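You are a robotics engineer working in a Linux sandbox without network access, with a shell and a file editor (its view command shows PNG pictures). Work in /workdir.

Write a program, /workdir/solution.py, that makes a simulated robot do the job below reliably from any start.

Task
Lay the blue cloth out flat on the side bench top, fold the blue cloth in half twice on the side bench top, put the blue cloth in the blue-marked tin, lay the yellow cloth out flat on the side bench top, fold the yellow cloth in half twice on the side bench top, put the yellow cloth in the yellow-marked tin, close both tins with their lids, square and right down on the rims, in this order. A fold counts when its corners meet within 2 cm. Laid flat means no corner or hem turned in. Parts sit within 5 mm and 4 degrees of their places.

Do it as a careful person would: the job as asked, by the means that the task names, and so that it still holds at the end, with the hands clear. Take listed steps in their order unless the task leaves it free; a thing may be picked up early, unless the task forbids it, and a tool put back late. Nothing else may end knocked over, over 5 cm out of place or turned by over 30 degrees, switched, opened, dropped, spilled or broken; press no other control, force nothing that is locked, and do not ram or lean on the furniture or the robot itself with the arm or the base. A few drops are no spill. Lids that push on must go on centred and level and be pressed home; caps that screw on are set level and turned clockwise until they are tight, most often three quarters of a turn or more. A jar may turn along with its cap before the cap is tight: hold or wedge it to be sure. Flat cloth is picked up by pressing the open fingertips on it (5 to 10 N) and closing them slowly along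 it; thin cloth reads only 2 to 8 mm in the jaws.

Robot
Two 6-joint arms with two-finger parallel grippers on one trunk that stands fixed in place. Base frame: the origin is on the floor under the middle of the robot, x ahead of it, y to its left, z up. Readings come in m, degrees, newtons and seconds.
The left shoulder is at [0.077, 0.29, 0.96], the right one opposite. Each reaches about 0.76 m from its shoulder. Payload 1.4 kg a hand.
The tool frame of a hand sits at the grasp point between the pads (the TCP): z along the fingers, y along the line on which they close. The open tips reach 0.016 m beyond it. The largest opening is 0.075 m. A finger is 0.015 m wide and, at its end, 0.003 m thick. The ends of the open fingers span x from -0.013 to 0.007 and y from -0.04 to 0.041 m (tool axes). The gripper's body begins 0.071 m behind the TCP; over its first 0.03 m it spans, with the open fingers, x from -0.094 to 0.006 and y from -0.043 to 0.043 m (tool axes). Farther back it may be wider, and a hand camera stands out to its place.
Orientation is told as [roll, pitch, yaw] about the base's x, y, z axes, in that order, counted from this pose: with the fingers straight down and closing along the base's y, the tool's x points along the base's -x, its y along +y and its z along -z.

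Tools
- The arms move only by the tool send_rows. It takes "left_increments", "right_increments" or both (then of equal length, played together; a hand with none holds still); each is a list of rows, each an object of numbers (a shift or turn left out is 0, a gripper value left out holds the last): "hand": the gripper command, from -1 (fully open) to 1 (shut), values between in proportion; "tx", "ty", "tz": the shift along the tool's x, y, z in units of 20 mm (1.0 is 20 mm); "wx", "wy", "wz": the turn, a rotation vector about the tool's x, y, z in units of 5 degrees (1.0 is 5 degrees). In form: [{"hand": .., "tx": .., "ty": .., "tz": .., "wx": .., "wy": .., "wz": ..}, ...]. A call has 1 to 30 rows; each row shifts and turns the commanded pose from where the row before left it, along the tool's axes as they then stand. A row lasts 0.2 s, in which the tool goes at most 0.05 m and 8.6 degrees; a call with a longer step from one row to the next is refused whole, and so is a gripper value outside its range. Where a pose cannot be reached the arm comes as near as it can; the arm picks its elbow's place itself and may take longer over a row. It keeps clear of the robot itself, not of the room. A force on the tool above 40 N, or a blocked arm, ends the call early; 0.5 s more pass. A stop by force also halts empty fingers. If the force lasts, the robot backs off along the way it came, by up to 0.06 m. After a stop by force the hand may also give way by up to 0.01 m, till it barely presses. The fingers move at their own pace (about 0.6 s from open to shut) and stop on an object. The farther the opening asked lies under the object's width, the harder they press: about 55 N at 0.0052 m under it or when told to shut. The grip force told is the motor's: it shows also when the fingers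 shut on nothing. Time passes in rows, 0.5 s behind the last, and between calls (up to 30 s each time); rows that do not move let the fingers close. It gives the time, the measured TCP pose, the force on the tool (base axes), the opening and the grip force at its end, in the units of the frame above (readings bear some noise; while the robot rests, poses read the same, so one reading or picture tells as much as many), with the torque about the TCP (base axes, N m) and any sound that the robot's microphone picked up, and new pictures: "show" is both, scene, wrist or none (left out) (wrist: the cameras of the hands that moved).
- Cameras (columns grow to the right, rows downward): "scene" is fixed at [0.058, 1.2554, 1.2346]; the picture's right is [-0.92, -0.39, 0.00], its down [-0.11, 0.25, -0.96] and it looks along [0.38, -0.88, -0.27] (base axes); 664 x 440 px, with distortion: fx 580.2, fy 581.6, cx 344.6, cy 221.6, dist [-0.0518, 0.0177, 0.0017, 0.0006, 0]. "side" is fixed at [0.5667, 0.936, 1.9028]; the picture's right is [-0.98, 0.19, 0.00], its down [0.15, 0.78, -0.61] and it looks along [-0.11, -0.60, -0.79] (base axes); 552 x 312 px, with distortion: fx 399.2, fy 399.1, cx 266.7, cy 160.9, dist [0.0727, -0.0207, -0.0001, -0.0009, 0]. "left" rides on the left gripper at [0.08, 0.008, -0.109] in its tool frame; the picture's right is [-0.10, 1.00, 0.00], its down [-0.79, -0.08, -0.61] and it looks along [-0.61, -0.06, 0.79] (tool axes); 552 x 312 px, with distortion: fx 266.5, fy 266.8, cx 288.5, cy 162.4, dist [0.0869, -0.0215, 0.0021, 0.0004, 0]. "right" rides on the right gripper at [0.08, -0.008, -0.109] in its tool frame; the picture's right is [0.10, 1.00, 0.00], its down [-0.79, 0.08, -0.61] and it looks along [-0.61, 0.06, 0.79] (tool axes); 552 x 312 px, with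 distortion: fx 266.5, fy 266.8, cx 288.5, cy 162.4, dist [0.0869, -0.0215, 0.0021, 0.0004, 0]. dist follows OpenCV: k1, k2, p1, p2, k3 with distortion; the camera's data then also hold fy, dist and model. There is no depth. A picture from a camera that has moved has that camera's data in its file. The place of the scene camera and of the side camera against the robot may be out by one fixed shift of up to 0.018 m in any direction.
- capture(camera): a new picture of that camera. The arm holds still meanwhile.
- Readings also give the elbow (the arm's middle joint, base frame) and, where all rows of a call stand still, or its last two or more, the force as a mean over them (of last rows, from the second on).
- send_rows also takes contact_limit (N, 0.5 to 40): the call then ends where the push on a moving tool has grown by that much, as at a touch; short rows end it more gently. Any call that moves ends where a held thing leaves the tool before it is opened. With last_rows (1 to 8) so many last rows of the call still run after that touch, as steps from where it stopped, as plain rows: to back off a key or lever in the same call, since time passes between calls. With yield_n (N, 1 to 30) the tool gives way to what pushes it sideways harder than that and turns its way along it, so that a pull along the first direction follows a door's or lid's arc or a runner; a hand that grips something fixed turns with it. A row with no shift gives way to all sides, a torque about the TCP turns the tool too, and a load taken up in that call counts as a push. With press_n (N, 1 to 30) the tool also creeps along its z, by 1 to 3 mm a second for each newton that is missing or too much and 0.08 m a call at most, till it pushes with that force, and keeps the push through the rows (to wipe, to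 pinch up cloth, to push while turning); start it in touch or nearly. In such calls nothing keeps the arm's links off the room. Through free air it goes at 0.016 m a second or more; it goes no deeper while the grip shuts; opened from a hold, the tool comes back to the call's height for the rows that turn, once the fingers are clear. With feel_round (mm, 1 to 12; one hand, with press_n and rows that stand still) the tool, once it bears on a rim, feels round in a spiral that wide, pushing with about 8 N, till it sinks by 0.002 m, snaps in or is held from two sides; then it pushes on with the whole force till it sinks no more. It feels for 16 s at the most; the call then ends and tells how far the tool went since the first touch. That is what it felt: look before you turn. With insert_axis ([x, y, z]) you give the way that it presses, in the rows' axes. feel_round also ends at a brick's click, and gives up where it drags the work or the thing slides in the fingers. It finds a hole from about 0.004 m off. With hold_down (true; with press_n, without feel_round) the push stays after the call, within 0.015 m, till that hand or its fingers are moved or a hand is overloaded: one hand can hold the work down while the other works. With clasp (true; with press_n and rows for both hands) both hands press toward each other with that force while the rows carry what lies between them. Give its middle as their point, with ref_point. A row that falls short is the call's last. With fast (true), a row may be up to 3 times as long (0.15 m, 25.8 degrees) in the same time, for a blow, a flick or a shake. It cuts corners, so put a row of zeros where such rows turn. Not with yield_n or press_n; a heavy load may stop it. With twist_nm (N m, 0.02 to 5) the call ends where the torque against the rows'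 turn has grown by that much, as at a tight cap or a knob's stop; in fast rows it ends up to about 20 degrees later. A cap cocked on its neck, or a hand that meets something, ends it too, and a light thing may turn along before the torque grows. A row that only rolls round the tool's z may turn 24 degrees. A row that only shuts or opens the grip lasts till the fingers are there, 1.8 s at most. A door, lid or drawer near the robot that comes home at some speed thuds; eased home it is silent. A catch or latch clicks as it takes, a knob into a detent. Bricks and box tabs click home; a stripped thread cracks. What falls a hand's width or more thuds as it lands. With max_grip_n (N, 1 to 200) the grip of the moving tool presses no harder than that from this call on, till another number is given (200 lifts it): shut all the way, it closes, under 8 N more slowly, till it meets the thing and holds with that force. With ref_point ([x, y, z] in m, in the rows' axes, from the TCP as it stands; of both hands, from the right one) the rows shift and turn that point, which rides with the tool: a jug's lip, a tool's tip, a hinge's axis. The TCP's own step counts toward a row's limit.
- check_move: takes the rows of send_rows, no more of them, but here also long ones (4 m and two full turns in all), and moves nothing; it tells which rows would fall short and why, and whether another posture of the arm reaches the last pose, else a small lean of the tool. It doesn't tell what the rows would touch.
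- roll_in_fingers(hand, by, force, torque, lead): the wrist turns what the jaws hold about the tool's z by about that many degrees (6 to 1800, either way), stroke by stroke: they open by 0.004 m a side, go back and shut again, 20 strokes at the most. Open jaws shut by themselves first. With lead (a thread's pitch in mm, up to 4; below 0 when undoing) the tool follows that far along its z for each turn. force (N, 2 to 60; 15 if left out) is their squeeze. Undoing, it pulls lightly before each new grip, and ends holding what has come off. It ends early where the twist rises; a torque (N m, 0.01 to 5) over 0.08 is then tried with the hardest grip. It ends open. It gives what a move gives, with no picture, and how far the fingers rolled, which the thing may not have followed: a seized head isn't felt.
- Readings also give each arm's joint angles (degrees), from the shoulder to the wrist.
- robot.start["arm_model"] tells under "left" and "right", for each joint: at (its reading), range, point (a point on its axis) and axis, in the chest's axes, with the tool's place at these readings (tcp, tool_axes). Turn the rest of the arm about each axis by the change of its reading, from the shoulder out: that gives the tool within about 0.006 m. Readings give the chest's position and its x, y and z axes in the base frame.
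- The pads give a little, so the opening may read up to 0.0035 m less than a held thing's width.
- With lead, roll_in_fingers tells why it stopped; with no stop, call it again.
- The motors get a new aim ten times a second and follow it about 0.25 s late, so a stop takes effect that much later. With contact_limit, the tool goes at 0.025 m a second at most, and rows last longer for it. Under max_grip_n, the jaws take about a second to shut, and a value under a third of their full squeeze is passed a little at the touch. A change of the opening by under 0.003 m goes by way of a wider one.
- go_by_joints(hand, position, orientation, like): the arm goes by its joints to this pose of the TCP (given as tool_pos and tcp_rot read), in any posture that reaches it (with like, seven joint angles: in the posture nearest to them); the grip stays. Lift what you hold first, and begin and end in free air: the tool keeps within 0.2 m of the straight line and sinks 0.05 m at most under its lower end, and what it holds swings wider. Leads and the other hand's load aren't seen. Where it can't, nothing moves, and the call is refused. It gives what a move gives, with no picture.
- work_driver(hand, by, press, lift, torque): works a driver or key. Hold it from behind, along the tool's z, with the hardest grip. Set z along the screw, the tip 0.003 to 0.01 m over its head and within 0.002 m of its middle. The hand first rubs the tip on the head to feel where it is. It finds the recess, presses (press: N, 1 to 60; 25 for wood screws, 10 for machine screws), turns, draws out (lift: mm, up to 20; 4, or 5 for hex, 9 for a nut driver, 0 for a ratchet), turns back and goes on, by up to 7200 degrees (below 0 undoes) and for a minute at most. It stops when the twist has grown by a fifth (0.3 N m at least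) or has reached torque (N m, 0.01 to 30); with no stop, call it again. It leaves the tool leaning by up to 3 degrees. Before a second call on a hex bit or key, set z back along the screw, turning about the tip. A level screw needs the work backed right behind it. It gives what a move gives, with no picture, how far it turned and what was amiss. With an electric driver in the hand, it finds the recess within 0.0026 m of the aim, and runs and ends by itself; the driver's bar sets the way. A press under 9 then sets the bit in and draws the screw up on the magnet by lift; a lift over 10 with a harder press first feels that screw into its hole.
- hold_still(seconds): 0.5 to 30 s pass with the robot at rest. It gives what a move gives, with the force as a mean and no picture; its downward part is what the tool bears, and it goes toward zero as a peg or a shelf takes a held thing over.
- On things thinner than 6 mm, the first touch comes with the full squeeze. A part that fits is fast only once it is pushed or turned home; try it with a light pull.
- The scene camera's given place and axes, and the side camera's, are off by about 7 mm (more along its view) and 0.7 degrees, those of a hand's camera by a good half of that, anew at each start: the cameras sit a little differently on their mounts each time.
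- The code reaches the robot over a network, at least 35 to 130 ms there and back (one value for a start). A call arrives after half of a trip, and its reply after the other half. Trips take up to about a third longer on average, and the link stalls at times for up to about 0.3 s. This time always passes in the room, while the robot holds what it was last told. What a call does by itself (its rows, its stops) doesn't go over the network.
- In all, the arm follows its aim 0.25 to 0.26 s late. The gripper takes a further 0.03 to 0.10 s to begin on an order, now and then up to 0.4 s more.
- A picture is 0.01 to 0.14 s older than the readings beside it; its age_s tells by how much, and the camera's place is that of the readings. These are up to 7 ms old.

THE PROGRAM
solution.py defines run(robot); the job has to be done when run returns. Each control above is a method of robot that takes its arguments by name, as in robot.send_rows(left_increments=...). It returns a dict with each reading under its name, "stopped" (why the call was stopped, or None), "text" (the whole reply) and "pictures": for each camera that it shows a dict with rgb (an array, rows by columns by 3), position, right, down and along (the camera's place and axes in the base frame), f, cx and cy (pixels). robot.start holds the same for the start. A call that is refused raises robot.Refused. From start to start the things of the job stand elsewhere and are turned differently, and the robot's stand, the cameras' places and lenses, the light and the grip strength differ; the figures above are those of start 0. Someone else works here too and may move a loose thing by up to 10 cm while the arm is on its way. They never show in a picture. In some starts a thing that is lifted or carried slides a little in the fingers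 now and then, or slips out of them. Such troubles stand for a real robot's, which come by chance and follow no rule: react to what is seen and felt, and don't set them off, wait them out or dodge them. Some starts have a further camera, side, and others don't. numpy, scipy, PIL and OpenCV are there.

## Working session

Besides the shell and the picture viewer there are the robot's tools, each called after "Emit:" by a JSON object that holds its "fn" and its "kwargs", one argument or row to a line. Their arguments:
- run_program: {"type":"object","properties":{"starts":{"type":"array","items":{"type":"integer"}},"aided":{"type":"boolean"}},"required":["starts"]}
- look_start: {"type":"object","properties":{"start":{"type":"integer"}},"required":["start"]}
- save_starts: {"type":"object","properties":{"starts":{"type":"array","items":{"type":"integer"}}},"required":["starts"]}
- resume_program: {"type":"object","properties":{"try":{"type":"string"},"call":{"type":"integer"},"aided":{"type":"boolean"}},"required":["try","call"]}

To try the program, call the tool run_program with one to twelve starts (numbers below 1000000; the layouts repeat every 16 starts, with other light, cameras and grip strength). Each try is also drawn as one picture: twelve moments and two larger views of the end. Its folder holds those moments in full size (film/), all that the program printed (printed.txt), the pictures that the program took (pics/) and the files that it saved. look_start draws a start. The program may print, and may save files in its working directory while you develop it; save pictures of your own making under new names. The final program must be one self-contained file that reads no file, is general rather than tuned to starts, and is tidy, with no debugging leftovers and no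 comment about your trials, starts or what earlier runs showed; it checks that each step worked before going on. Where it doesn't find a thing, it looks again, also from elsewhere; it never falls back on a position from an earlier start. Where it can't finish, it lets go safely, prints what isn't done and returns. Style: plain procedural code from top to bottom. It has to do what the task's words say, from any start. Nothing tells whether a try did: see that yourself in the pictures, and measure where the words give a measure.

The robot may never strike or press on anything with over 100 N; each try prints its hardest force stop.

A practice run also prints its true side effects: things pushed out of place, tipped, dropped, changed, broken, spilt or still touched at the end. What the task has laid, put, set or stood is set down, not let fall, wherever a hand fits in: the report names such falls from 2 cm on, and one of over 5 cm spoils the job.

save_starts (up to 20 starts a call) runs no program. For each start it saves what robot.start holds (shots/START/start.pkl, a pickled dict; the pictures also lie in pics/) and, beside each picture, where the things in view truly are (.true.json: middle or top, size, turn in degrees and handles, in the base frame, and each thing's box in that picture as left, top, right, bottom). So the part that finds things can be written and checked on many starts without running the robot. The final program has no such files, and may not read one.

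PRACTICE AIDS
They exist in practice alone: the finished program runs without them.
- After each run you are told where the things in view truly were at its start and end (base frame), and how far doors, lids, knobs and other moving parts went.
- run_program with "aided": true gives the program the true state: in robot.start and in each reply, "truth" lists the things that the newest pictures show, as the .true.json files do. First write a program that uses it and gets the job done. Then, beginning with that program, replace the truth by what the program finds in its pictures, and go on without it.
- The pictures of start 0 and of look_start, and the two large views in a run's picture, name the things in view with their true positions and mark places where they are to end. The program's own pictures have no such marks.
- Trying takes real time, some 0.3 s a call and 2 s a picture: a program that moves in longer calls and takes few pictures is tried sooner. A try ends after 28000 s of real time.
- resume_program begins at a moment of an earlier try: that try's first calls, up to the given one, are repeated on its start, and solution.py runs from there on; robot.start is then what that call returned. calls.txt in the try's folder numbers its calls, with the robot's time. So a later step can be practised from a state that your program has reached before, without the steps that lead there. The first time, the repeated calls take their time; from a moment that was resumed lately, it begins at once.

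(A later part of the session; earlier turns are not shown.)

View /workdir/view/a.png

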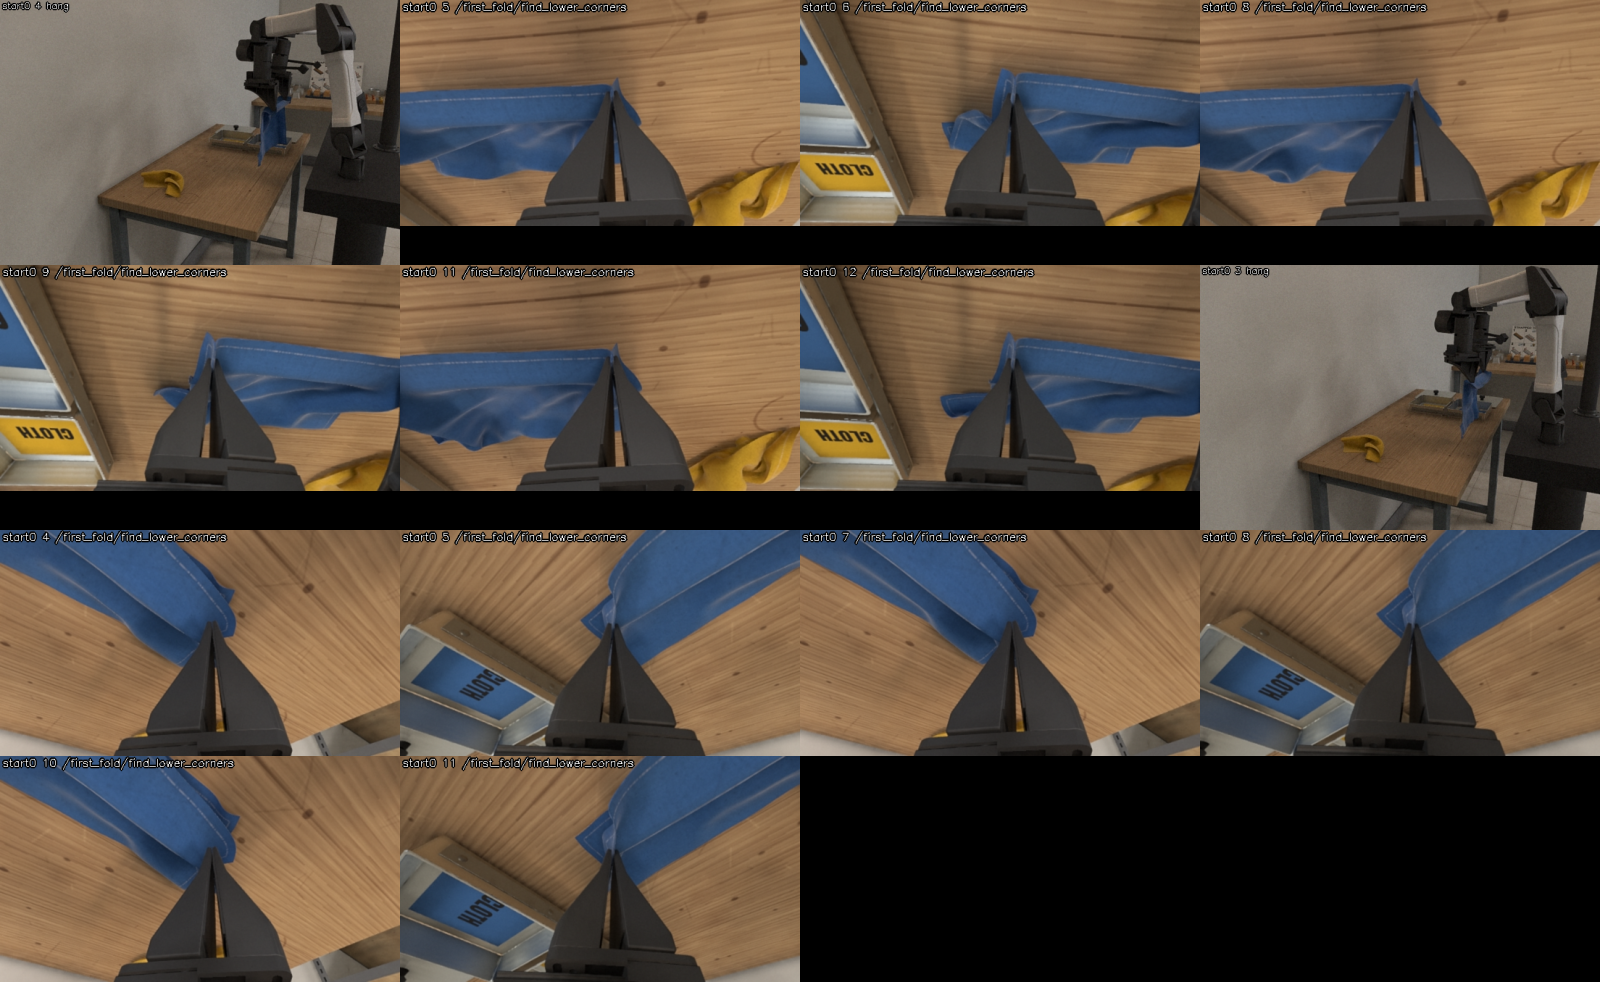

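```bash
cd /workdir; ls dev old; wc -l dev/*.py; cat dev/p1_arm.py
```

```text
dev:
L
__pycache__
ba.py
build.py
crop.py
film.py
fit.py
kin.py
lib.py
off.py
ortho.py
p1_arm.py
p2_vision.py
p3_cloth.py
p4_hold.py
p5_flat.py
p6_fold.py
probe.pkl
queue.txt
rec.py
shapes.py
sheet.py
summ.py
t_a.py
t_b.py
t_body.py
t_cal.py
vis.py
x_body.py
x_cal.py
x_dyn.py
x_f1.py
x_flat.py
x_fold.py
x_one.py
x_pinch.py
x_sc.py
x_scoop.py
x_tin.py
x_two.py
zoom.py

old:
p4_hold.py
p5_flat.py
p6_fold.py
    79 dev/ba.py
    13 dev/build.py
     9 dev/crop.py
     4 dev/film.py
    43 dev/fit.py
    95 dev/kin.py
  1478 dev/lib.py
    17 dev/off.py
    29 dev/ortho.py
   397 dev/p1_arm.py
   311 dev/p2_vision.py
   210 dev/p3_cloth.py
   303 dev/p4_hold.py
   124 dev/p5_flat.py
   133 dev/p6_fold.py
    83 dev/rec.py
    26 dev/shapes.py
    15 dev/sheet.py
    12 dev/summ.py
    13 dev/t_a.py
     4 dev/t_b.py
    25 dev/t_body.py
    11 dev/t_cal.py
    17 dev/vis.py
    25 dev/x_body.py
    25 dev/x_cal.py
    14 dev/x_dyn.py
     5 dev/x_f1.py
    10 dev/x_flat.py
     6 dev/x_fold.py
    16 dev/x_one.py
    24 dev/x_pinch.py
    23 dev/x_sc.py
    26 dev/x_scoop.py
    14 dev/x_tin.py
    11 dev/x_two.py
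    12 dev/zoom.py
  3662 total
"""Lay out two cloths, fold each twice, put each in its tin and close the tins.

A pose is (position, rotation matrix) of a tool in the base frame. Lengths are in
metres and angles in radians.
"""
import itertools

import cv2
import numpy as np
from scipy import ndimage
from scipy.optimize import least_squares
from scipy.spatial.transform import Rotation

DEG = np.pi / 180
HANDS = ("left", "right")
OTHER = {"left": "right", "right": "left"}
SIDE = {"left": 1, "right": -1}
COLOURS = ("blue", "yellow")
UP = np.array([0.0, 0.0, 1.0])
FINGERS_DOWN = np.diag([-1.0, 1.0, -1.0])
OPEN = 0.075
TIP = np.array([0.002, 0.0, 0.014])  # between the fingertips, tool frame

# Joints: heading, shoulder, elbow, wrist pitch, wrist swing, roll.
JOINT_LOW = np.array([-140, -60, 42, -70, -84, -113]) * DEG  # a straighter elbow follows badly
JOINT_HIGH = np.array([140, 112, 155, 99, 84, 113]) * DEG
JOINT_FRICTION = np.array([0.3, 1.3, 0.75, 0.55, 0.55, 0.65]) * DEG
JOINT_PLAY = np.array([0.16, 0.08, 0.03, 0.03, 0.12, 0.15]) * DEG
JOINT_SAG = 0.07 * DEG  # per N m
JOINT_STIFFNESS = np.array([80, 80, 80, 12, 12, 12])  # N m per radian

# Balls (tool x, y, z, radius) that enclose a gripper with its camera.
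HAND_BALLS = np.array([[-0.004, 0, 0.0, 0.016], [-0.03, 0.028, -0.046, 0.014], [-0.03, -0.028, -0.046, 0.014],
                       [-0.084, 0.034, -0.072, 0.013], [-0.084, -0.034, -0.072, 0.013],
                       [-0.003, 0.036, -0.084, 0.012], [-0.003, -0.036, -0.084, 0.012], [-0.044, 0, -0.09, 0.035],
                       [-0.042, 0, -0.14, 0.033], [0.085, 0, -0.117, 0.018], [0.035, 0, -0.119, 0.012]])
ARM_ROOM = 0.028  # to be kept between the arms

ARMS = {}   # per hand: geometry, calibration and the state of its command
STATE = {}  # the robot, its last reply and what is known of the bench


# ---------------------------------------------------------------- geometry

def turn(vector):
    return cv2.Rodrigues(np.asarray(vector, float))[0]


def turn_of(matrix):
    return Rotation.from_matrix(matrix).as_rotvec()


def unit(vector):
    return vector / max(np.linalg.norm(vector), 1e-9)


def distance(a, b):
    return float(np.linalg.norm(np.asarray(a)[:2] - np.asarray(b)[:2]))


def heading(vector):
    return float(np.arctan2(vector[1], vector[0]))


def toward(angle):
    return np.array([np.cos(angle), np.sin(angle)])


def wrap(angle, period=2 * np.pi):
    return (angle + period / 2) % period - period / 2


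def above(point, height):
    """The point at this height over the bench top."""
    return np.array([point[0], point[1], STATE["bench_z"] + height])


def attitude(yaw, lean=0.0, lean_to=None):
    """Tool rotation: the camera faces yaw and the fingers point lean off the vertical toward lean_to."""
    lean_to = yaw if lean_to is None else lean_to
    return turn(lean * np.array([np.sin(lean_to), -np.cos(lean_to), 0])) @ turn(yaw * UP) @ FINGERS_DOWN


def yaw_of(rotation):
    return wrap(heading(rotation[:, 1]) - np.pi / 2)


def tip_pose(spot, height, rotation):
    return above(spot, height) - rotation @ TIP, rotation


def tip_of(pose):
    return pose[0] + pose[1] @ TIP


def leant(pose, lean, lean_to):
    """The pose tilted about its fingertips, so that the fingers point more toward lean_to."""
    rotation = turn(lean * np.array([np.sin(lean_to), -np.cos(lean_to), 0])) @ pose[1]
    return tip_of(pose) - rotation @ TIP, rotation


# ---------------------------------------------------------------- arm model

def read_pose(reply, hand):
    rotation = Rotation.from_euler("xyz", reply[hand + "_tcp_rot"], degrees=True).as_matrix()
    return np.array(reply[hand + "_tool_pos"]), rotation @ FINGERS_DOWN


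def set_up(robot):
    STATE.clear()
    STATE.update(robot=robot, reply=robot.start, bench_z=robot.start["chest position"][2] - 0.23, far=np.inf,
                 tins={}, cloths={}, tried=[], chance=np.random.default_rng(0))
    for hand in HANDS:
        model = robot.start["arm_model"][hand]
        point, axis = np.array(model["point"]), np.array(model["axis"])
        wrist = point[5] + axis[5] * ((point[6] - point[5]) @ axis[5])
        ARMS[hand] = dict(
            base=np.r_[point[0][:2], point[1][2]] + robot.start["chest position"],
            links=[distance(point[1], point[0]), np.linalg.norm(point[3] - point[1]),
                   np.linalg.norm(point[4] - point[3]), np.linalg.norm(wrist - point[4])],
            tcp=np.array(model["tool_axes"]) @ (model["tcp"] - wrist),
            offset=np.zeros(6), shift=np.zeros(3), lens_shift=np.zeros(3), lens_turn=np.zeros(3),
            command=read_pose(robot.start, hand), bias=np.zeros(6), going=np.zeros(6), gap=OPEN, adrift=False)
        ARMS[hand]["joints"] = solve(hand, ARMS[hand]["command"])


def chain(hand, joints):
    """Places of shoulder, elbow and both wrist joints, and the tool's pose, of the ideal arm."""
    arm = ARMS[hand]
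    frame = turn(joints[0] * UP)
    places = [arm["base"] + frame[:, 0] * arm["links"][0]]
    for k in (1, 2, 3):
        frame = frame @ turn([0, joints[k], 0])
        places.append(places[-1] + frame[:, 2] * arm["links"][k])
    frame = frame @ turn([joints[4], 0, 0]) @ turn(joints[5] * UP)
    return np.array(places), (places[-1] + frame @ arm["tcp"], frame)


def solve(hand, pose):
    """Joint angles of the ideal arm for a pose; the elbow is straight where the pose is too far."""
    arm = ARMS[hand]
    out, upper, fore, drop = arm["links"]
    wrist = pose[0] - pose[1] @ arm["tcp"] - arm["base"]
    local = turn(-heading(wrist) * UP) @ pose[1]
    pitch = np.arctan2(local[0, 2], local[2, 2]) % (2 * np.pi)
    r, z = np.hypot(wrist[0], wrist[1]) - out - drop * np.sin(pitch), wrist[2] - drop * np.cos(pitch)
    bend = np.arccos(np.clip((r * r + z * z - upper ** 2 - fore ** 2) / (2 * upper * fore), -1, 1))
    lift = np.arctan2(r, z) - np.arctan2(fore * np.sin(bend), upper + fore * np.cos(bend))
    return np.array([heading(wrist), lift, bend, pitch - lift - bend,
                     -np.arcsin(np.clip(local[1, 2], -1, 1)), np.arctan2(local[1, 0], local[1, 1])])


def give(hand, joints, force):
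    """How far the joints give when the fingertips push with this force."""
    tips = [tip_of(chain(hand, joints + 0.001 * step)[1]) for step in np.vstack([np.zeros(6), np.eye(6)])]
    return (np.array(tips[1:]) - tips[0]) @ force / 0.001 / JOINT_STIFFNESS


def sag(hand, joints):
    """How far the pitch joints give under the arm's own weight."""
    reach = np.array(ARMS[hand]["links"][1:]) * np.sin(np.cumsum(joints[1:4])) * [31, 19, 23]
    return JOINT_SAG * np.r_[0, np.cumsum(reach[::-1])[::-1], 0, 0]


def true_pose(hand, joints, going):
    """Where the tool really is at these joint readings, by the calibration."""
    arm = ARMS[hand]
    position, rotation = chain(hand, joints + arm["offset"] + sag(hand, joints) - JOINT_PLAY * going)[1]
    return position + arm["shift"], rotation


def joints_for(hand, pose):
    """The joint readings at which the tool really is at this pose."""
    joints = solve(hand, (pose[0] - ARMS[hand]["shift"], pose[1])) - ARMS[hand]["offset"]
    return joints - sag(hand, joints)


def measured(hand):
    return true_pose(hand, solve(hand, read_pose(STATE["reply"], hand)), ARMS[hand]["going"])


def aimed(hand):
    """The pose that the next path starts from: the measured one, or the aim of a tool that presses."""
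    return true_pose(hand, ARMS[hand]["joints"], ARMS[hand]["going"])


def ball_centres(pose):
    return pose[0] + HAND_BALLS[:, :3] @ pose[1].T


def leeway(hand, pose):
    """The smallest angle by which the joints stay in range and the gripper off the trunk, wall and bench."""
    joints = joints_for(hand, pose)
    x, y, z = (ball_centres(chain(hand, joints)[1]) - ARMS[hand]["base"]).T
    plate = np.hypot(np.maximum(x - 0.112, 0), np.maximum(np.abs(z + 0.138) - 0.036, 0))
    foot = np.sqrt(x * x + y * y + np.maximum(z, 0) ** 2) - 0.075
    x, _, z = ball_centres(pose).T
    bench = np.r_[1, z[1:] - min(STATE["bench_z"], z[0] - 0.012)]
    room = np.min([plate, foot, STATE["far"] - x, bench] - HAND_BALLS[:, 3])
    return min((joints - JOINT_LOW).min(), (JOINT_HIGH - joints).min(), room / 0.35)


def balls(hand, pose):
    """Centres and radii of balls that enclose the gripper, wrist and forearm."""
    places = chain(hand, solve(hand, pose))[0]
    motor = places[3] + np.r_[unit((places[3] - places[0])[:2]) * 0.05, 0]
    centres = np.vstack([ball_centres(pose), motor, places[3], places[2],
                         0.7 * places[2] + 0.3 * places[1], 0.4 * places[2] + 0.6 * places[1], places[1]])
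    return centres, np.r_[HAND_BALLS[:, 3], 0.04, 0.035, 0.05, 0.055, 0.04, 0.065]


def clearance(poses):
    """The room between the two arms; a hand that is not named stays where it is."""
    (a, ra), (b, rb) = (balls(hand, poses.get(hand) or aimed(hand)) for hand in HANDS)
    return (np.linalg.norm(a[:, None] - b, axis=2) - ra[:, None] - rb).min()


# ---------------------------------------------------------------- motion

def steps_between(a, b, stride, swing=6 * DEG):
    return int(np.ceil(max(np.linalg.norm(b[0] - a[0]) / stride, np.linalg.norm(turn_of(a[1].T @ b[1])) / swing, 1)))


def straight(a, b, count):
    """count poses from a (left out) to b."""
    swing = turn_of(a[1].T @ b[1])
    return [(a[0] + (b[0] - a[0]) * k / count, a[1] @ turn(swing * k / count)) for k in range(1, count + 1)]


def command_for(hand, pose, force):
    """The command that takes the tool on to pose and pushes with the force there; every joint is led by its friction."""
    arm = ARMS[hand]
    joints = joints_for(hand, pose)
    change = joints + JOINT_PLAY * arm["going"] - arm["joints"]
    arm["going"] = np.clip(arm["going"] + change / (0.12 * DEG), -1, 1)
    arm["joints"] = joints + JOINT_PLAY * arm["going"]
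    led = arm["joints"] + arm["bias"] + JOINT_FRICTION * arm["going"]
    if force.any():
        led += give(hand, joints, force)
    return chain(hand, np.clip(led, JOINT_LOW - np.array([2, 2, 25, 2, 2, 2]) * DEG, JOINT_HIGH + 2 * DEG))[1]


def row_to(hand, command, gap):
    position, rotation = ARMS[hand]["command"]
    values = np.r_[rotation.T @ (command[0] - position) / 0.02, turn_of(rotation.T @ command[1]) / (5 * DEG),
                   np.clip(1 - 2 * gap / OPEN, -1, 1)]
    ARMS[hand].update(command=command, gap=gap)
    return dict(zip(("tx", "ty", "tz", "wx", "wy", "wz", "hand"), map(float, values)))


def cut_short():
    """Why the last call didn't take the tools to their aims, or None."""
    return STATE["reply"]["stopped"] or ("out of reach" if "out of reach" in STATE["reply"]["text"] else None)


def take_reading(hand):
    """Learn how far the resting arm lies off its command; start afresh if the command was cut short."""
    arm = ARMS[hand]
    pose = read_pose(STATE["reply"], hand)
    arm["joints"] = solve(hand, pose)
    arm["bias"] = solve(hand, arm["command"]) - arm["joints"] - JOINT_FRICTION * arm["going"]
    if cut_short() or np.abs(arm["bias"]).max() > 6 * DEG:
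        arm.update(command=pose, bias=np.zeros(6), going=np.zeros(6), adrift=True)


def item(values, k):
    values = np.atleast_1d(values)
    return values[min(k, len(values) - 1)]


def play(paths, gaps=None, push=0, slants=None, rest=0, free=True, **options):
    """Run the hands along paths of poses, one pose a row.

    Each hand's gap, and the downward push in newtons, is one value or one for each pose.
    A hand's slant is the sideways force (x, y) for each newton of push.
    free says that nothing holds the tools back at the end. Returns False if the robot stopped early.
    """
    count = max(len(path) for path in paths.values())
    rows = {hand: [] for hand in paths}
    for k in range(count + rest):
        commands = {hand: command_for(hand, path[min(k, len(path) - 1)], item(push, k) * np.r_[(slants or {}).get(hand, [0, 0]), -1])
                    for hand, path in paths.items()}
        parts = max(steps_between(ARMS[hand]["command"], commands[hand], 0.049, 8.4 * DEG) for hand in paths)
        for hand in paths:
            gap = item((gaps or {}).get(hand, ARMS[hand]["gap"]), k)
            for part in straight(ARMS[hand]["command"], commands[hand], parts):
                rows[hand].append(row_to(hand, part, gap))
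    for first in range(0, len(next(iter(rows.values()))), 30):
        batch = {hand + "_increments": rows[hand][first:first + 30] for hand in paths}
        STATE["reply"] = STATE["robot"].send_rows(**batch, **options)
        if cut_short():
            print("move cut short:", cut_short())
            break
    if free or cut_short():
        for hand in paths:
            take_reading(hand)
    return not cut_short()


def move(goals, stride=0.035, **options):
    """Move the tools in straight lines; they arrive together."""
    count = max(steps_between(aimed(hand), goal, stride) for hand, goal in goals.items())
    return play({hand: straight(aimed(hand), goal, count) for hand, goal in goals.items()}, **options)


def settle(goals, within=0.001):
    """Correct what friction has left of the way to the goals."""
    for _ in range(3):
        off = {hand: goal for hand, goal in goals.items() if steps_between(measured(hand), goal, within, within * 8) > 1}
        if not off:
            break
        move(off, rest=2)


def rise(hands, height, **options):
    """Lift the tools straight up to at least this height over the bench, leaning as the wrists need it."""
    goals = {}
    for hand in hands:
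        position, rotation = measured(hand)
        if position[2] < STATE["bench_z"] + height - 0.005:
            goals[hand] = within_reach(hand, (above(position, height), rotation))
    return move(goals, **options) if goals else True


def within_reach(hand, pose):
    """The pose, leant toward or away from the shoulder as far as is needed to reach it."""
    tried = []
    for lean in sorted(range(-40, 80, 2), key=abs):
        option = leant(pose, lean * DEG, heading(pose[0] - ARMS[hand]["base"]))
        tried.append((leeway(hand, option), option))
        if tried[-1][0] > DEG:
            break
    return max(tried, key=lambda each: each[0])[1]


def apart(poses):
    """The poses within reach; two hands lean away from each other as far as they need to."""
    way = heading(tip_of(poses["right"]) - tip_of(poses["left"])) if len(poses) == 2 else 0
    for lean in np.arange(0, 45, 3) * DEG:
        option = {hand: within_reach(hand, leant(pose, SIDE[hand] * lean, way)) for hand, pose in poses.items()}
        if len(poses) == 1 or clearance(option) > ARM_ROOM:
            break
    return option


def joint_path(hand, goal):
    """Poses along an even turn of all joints to goal, kept above the lower of its two ends."""
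    first, last = joints_for(hand, aimed(hand)), joints_for(hand, goal)
    count = max(steps_between(aimed(hand), goal, 0.04, 7 * DEG), int(np.abs(last - first).max() / (9 * DEG)))
    floor = min(aimed(hand)[0][2], goal[0][2])
    path = [true_pose(hand, first + (last - first) * k / count, 0) for k in range(1, count + 1)]
    return [within_reach(hand, (np.r_[position[:2], max(position[2], floor)], rotation))
            for position, rotation in path[:-1]] + [goal]


def rest_pose(hand):
    base = ARMS[hand]["base"]
    return base + [0.26, SIDE[hand] * 0.1, -0.01], attitude(SIDE[hand] * 10 * DEG, 8 * DEG)


def regain(hand):
    """Give an empty hand whose command was cut short a known one again."""
    arm = ARMS[hand]
    position, rotation = chain(hand, joints_for(hand, within_reach(hand, measured(hand))))[1]
    angles = Rotation.from_matrix(rotation @ FINGERS_DOWN).as_euler("xyz", degrees=True)
    try:
        STATE["reply"] = STATE["robot"].go_by_joints(hand=hand, position=position.tolist(), orientation=angles.tolist())
    except STATE["robot"].Refused:
        return
    arm.update(command=(position, rotation), going=np.zeros(6), adrift=False)
    take_reading(hand)


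def travel(goals, **options):
    """Go through free air to the goals; an empty hand that is in the way makes room first."""
    rise(goals, 0.075)
    for hand in goals:
        if ARMS[hand]["adrift"]:
            regain(hand)
    paths = {hand: joint_path(hand, goal) for hand, goal in goals.items()}
    count = max(len(path) for path in paths.values())
    room = min(clearance({hand: path[min(k, len(path) - 1)] for hand, path in paths.items()}) for k in range(count))
    if room < min(ARM_ROOM, clearance({}) - 0.002):
        idle = [hand for hand in HANDS if hand not in goals and ARMS[hand]["gap"] > 0]
        rise(idle, 0.075)
        move({hand: aside(hand, aimed(hand)) for hand in idle or goals})
        play({hand: joint_path(hand, rest_pose(hand) if idle else aside(hand, goals[hand])) for hand in idle or goals})
        paths = {hand: joint_path(hand, goal) for hand, goal in goals.items()}
    return play(paths, **options)


def aside(hand, pose):
    return within_reach(hand, (pose[0] + [0, SIDE[hand] * 0.09, 0.01], pose[1]))


def park(hands=HANDS):
    travel({hand: rest_pose(hand) for hand in hands}, gaps={hand: OPEN for hand in hands})
```

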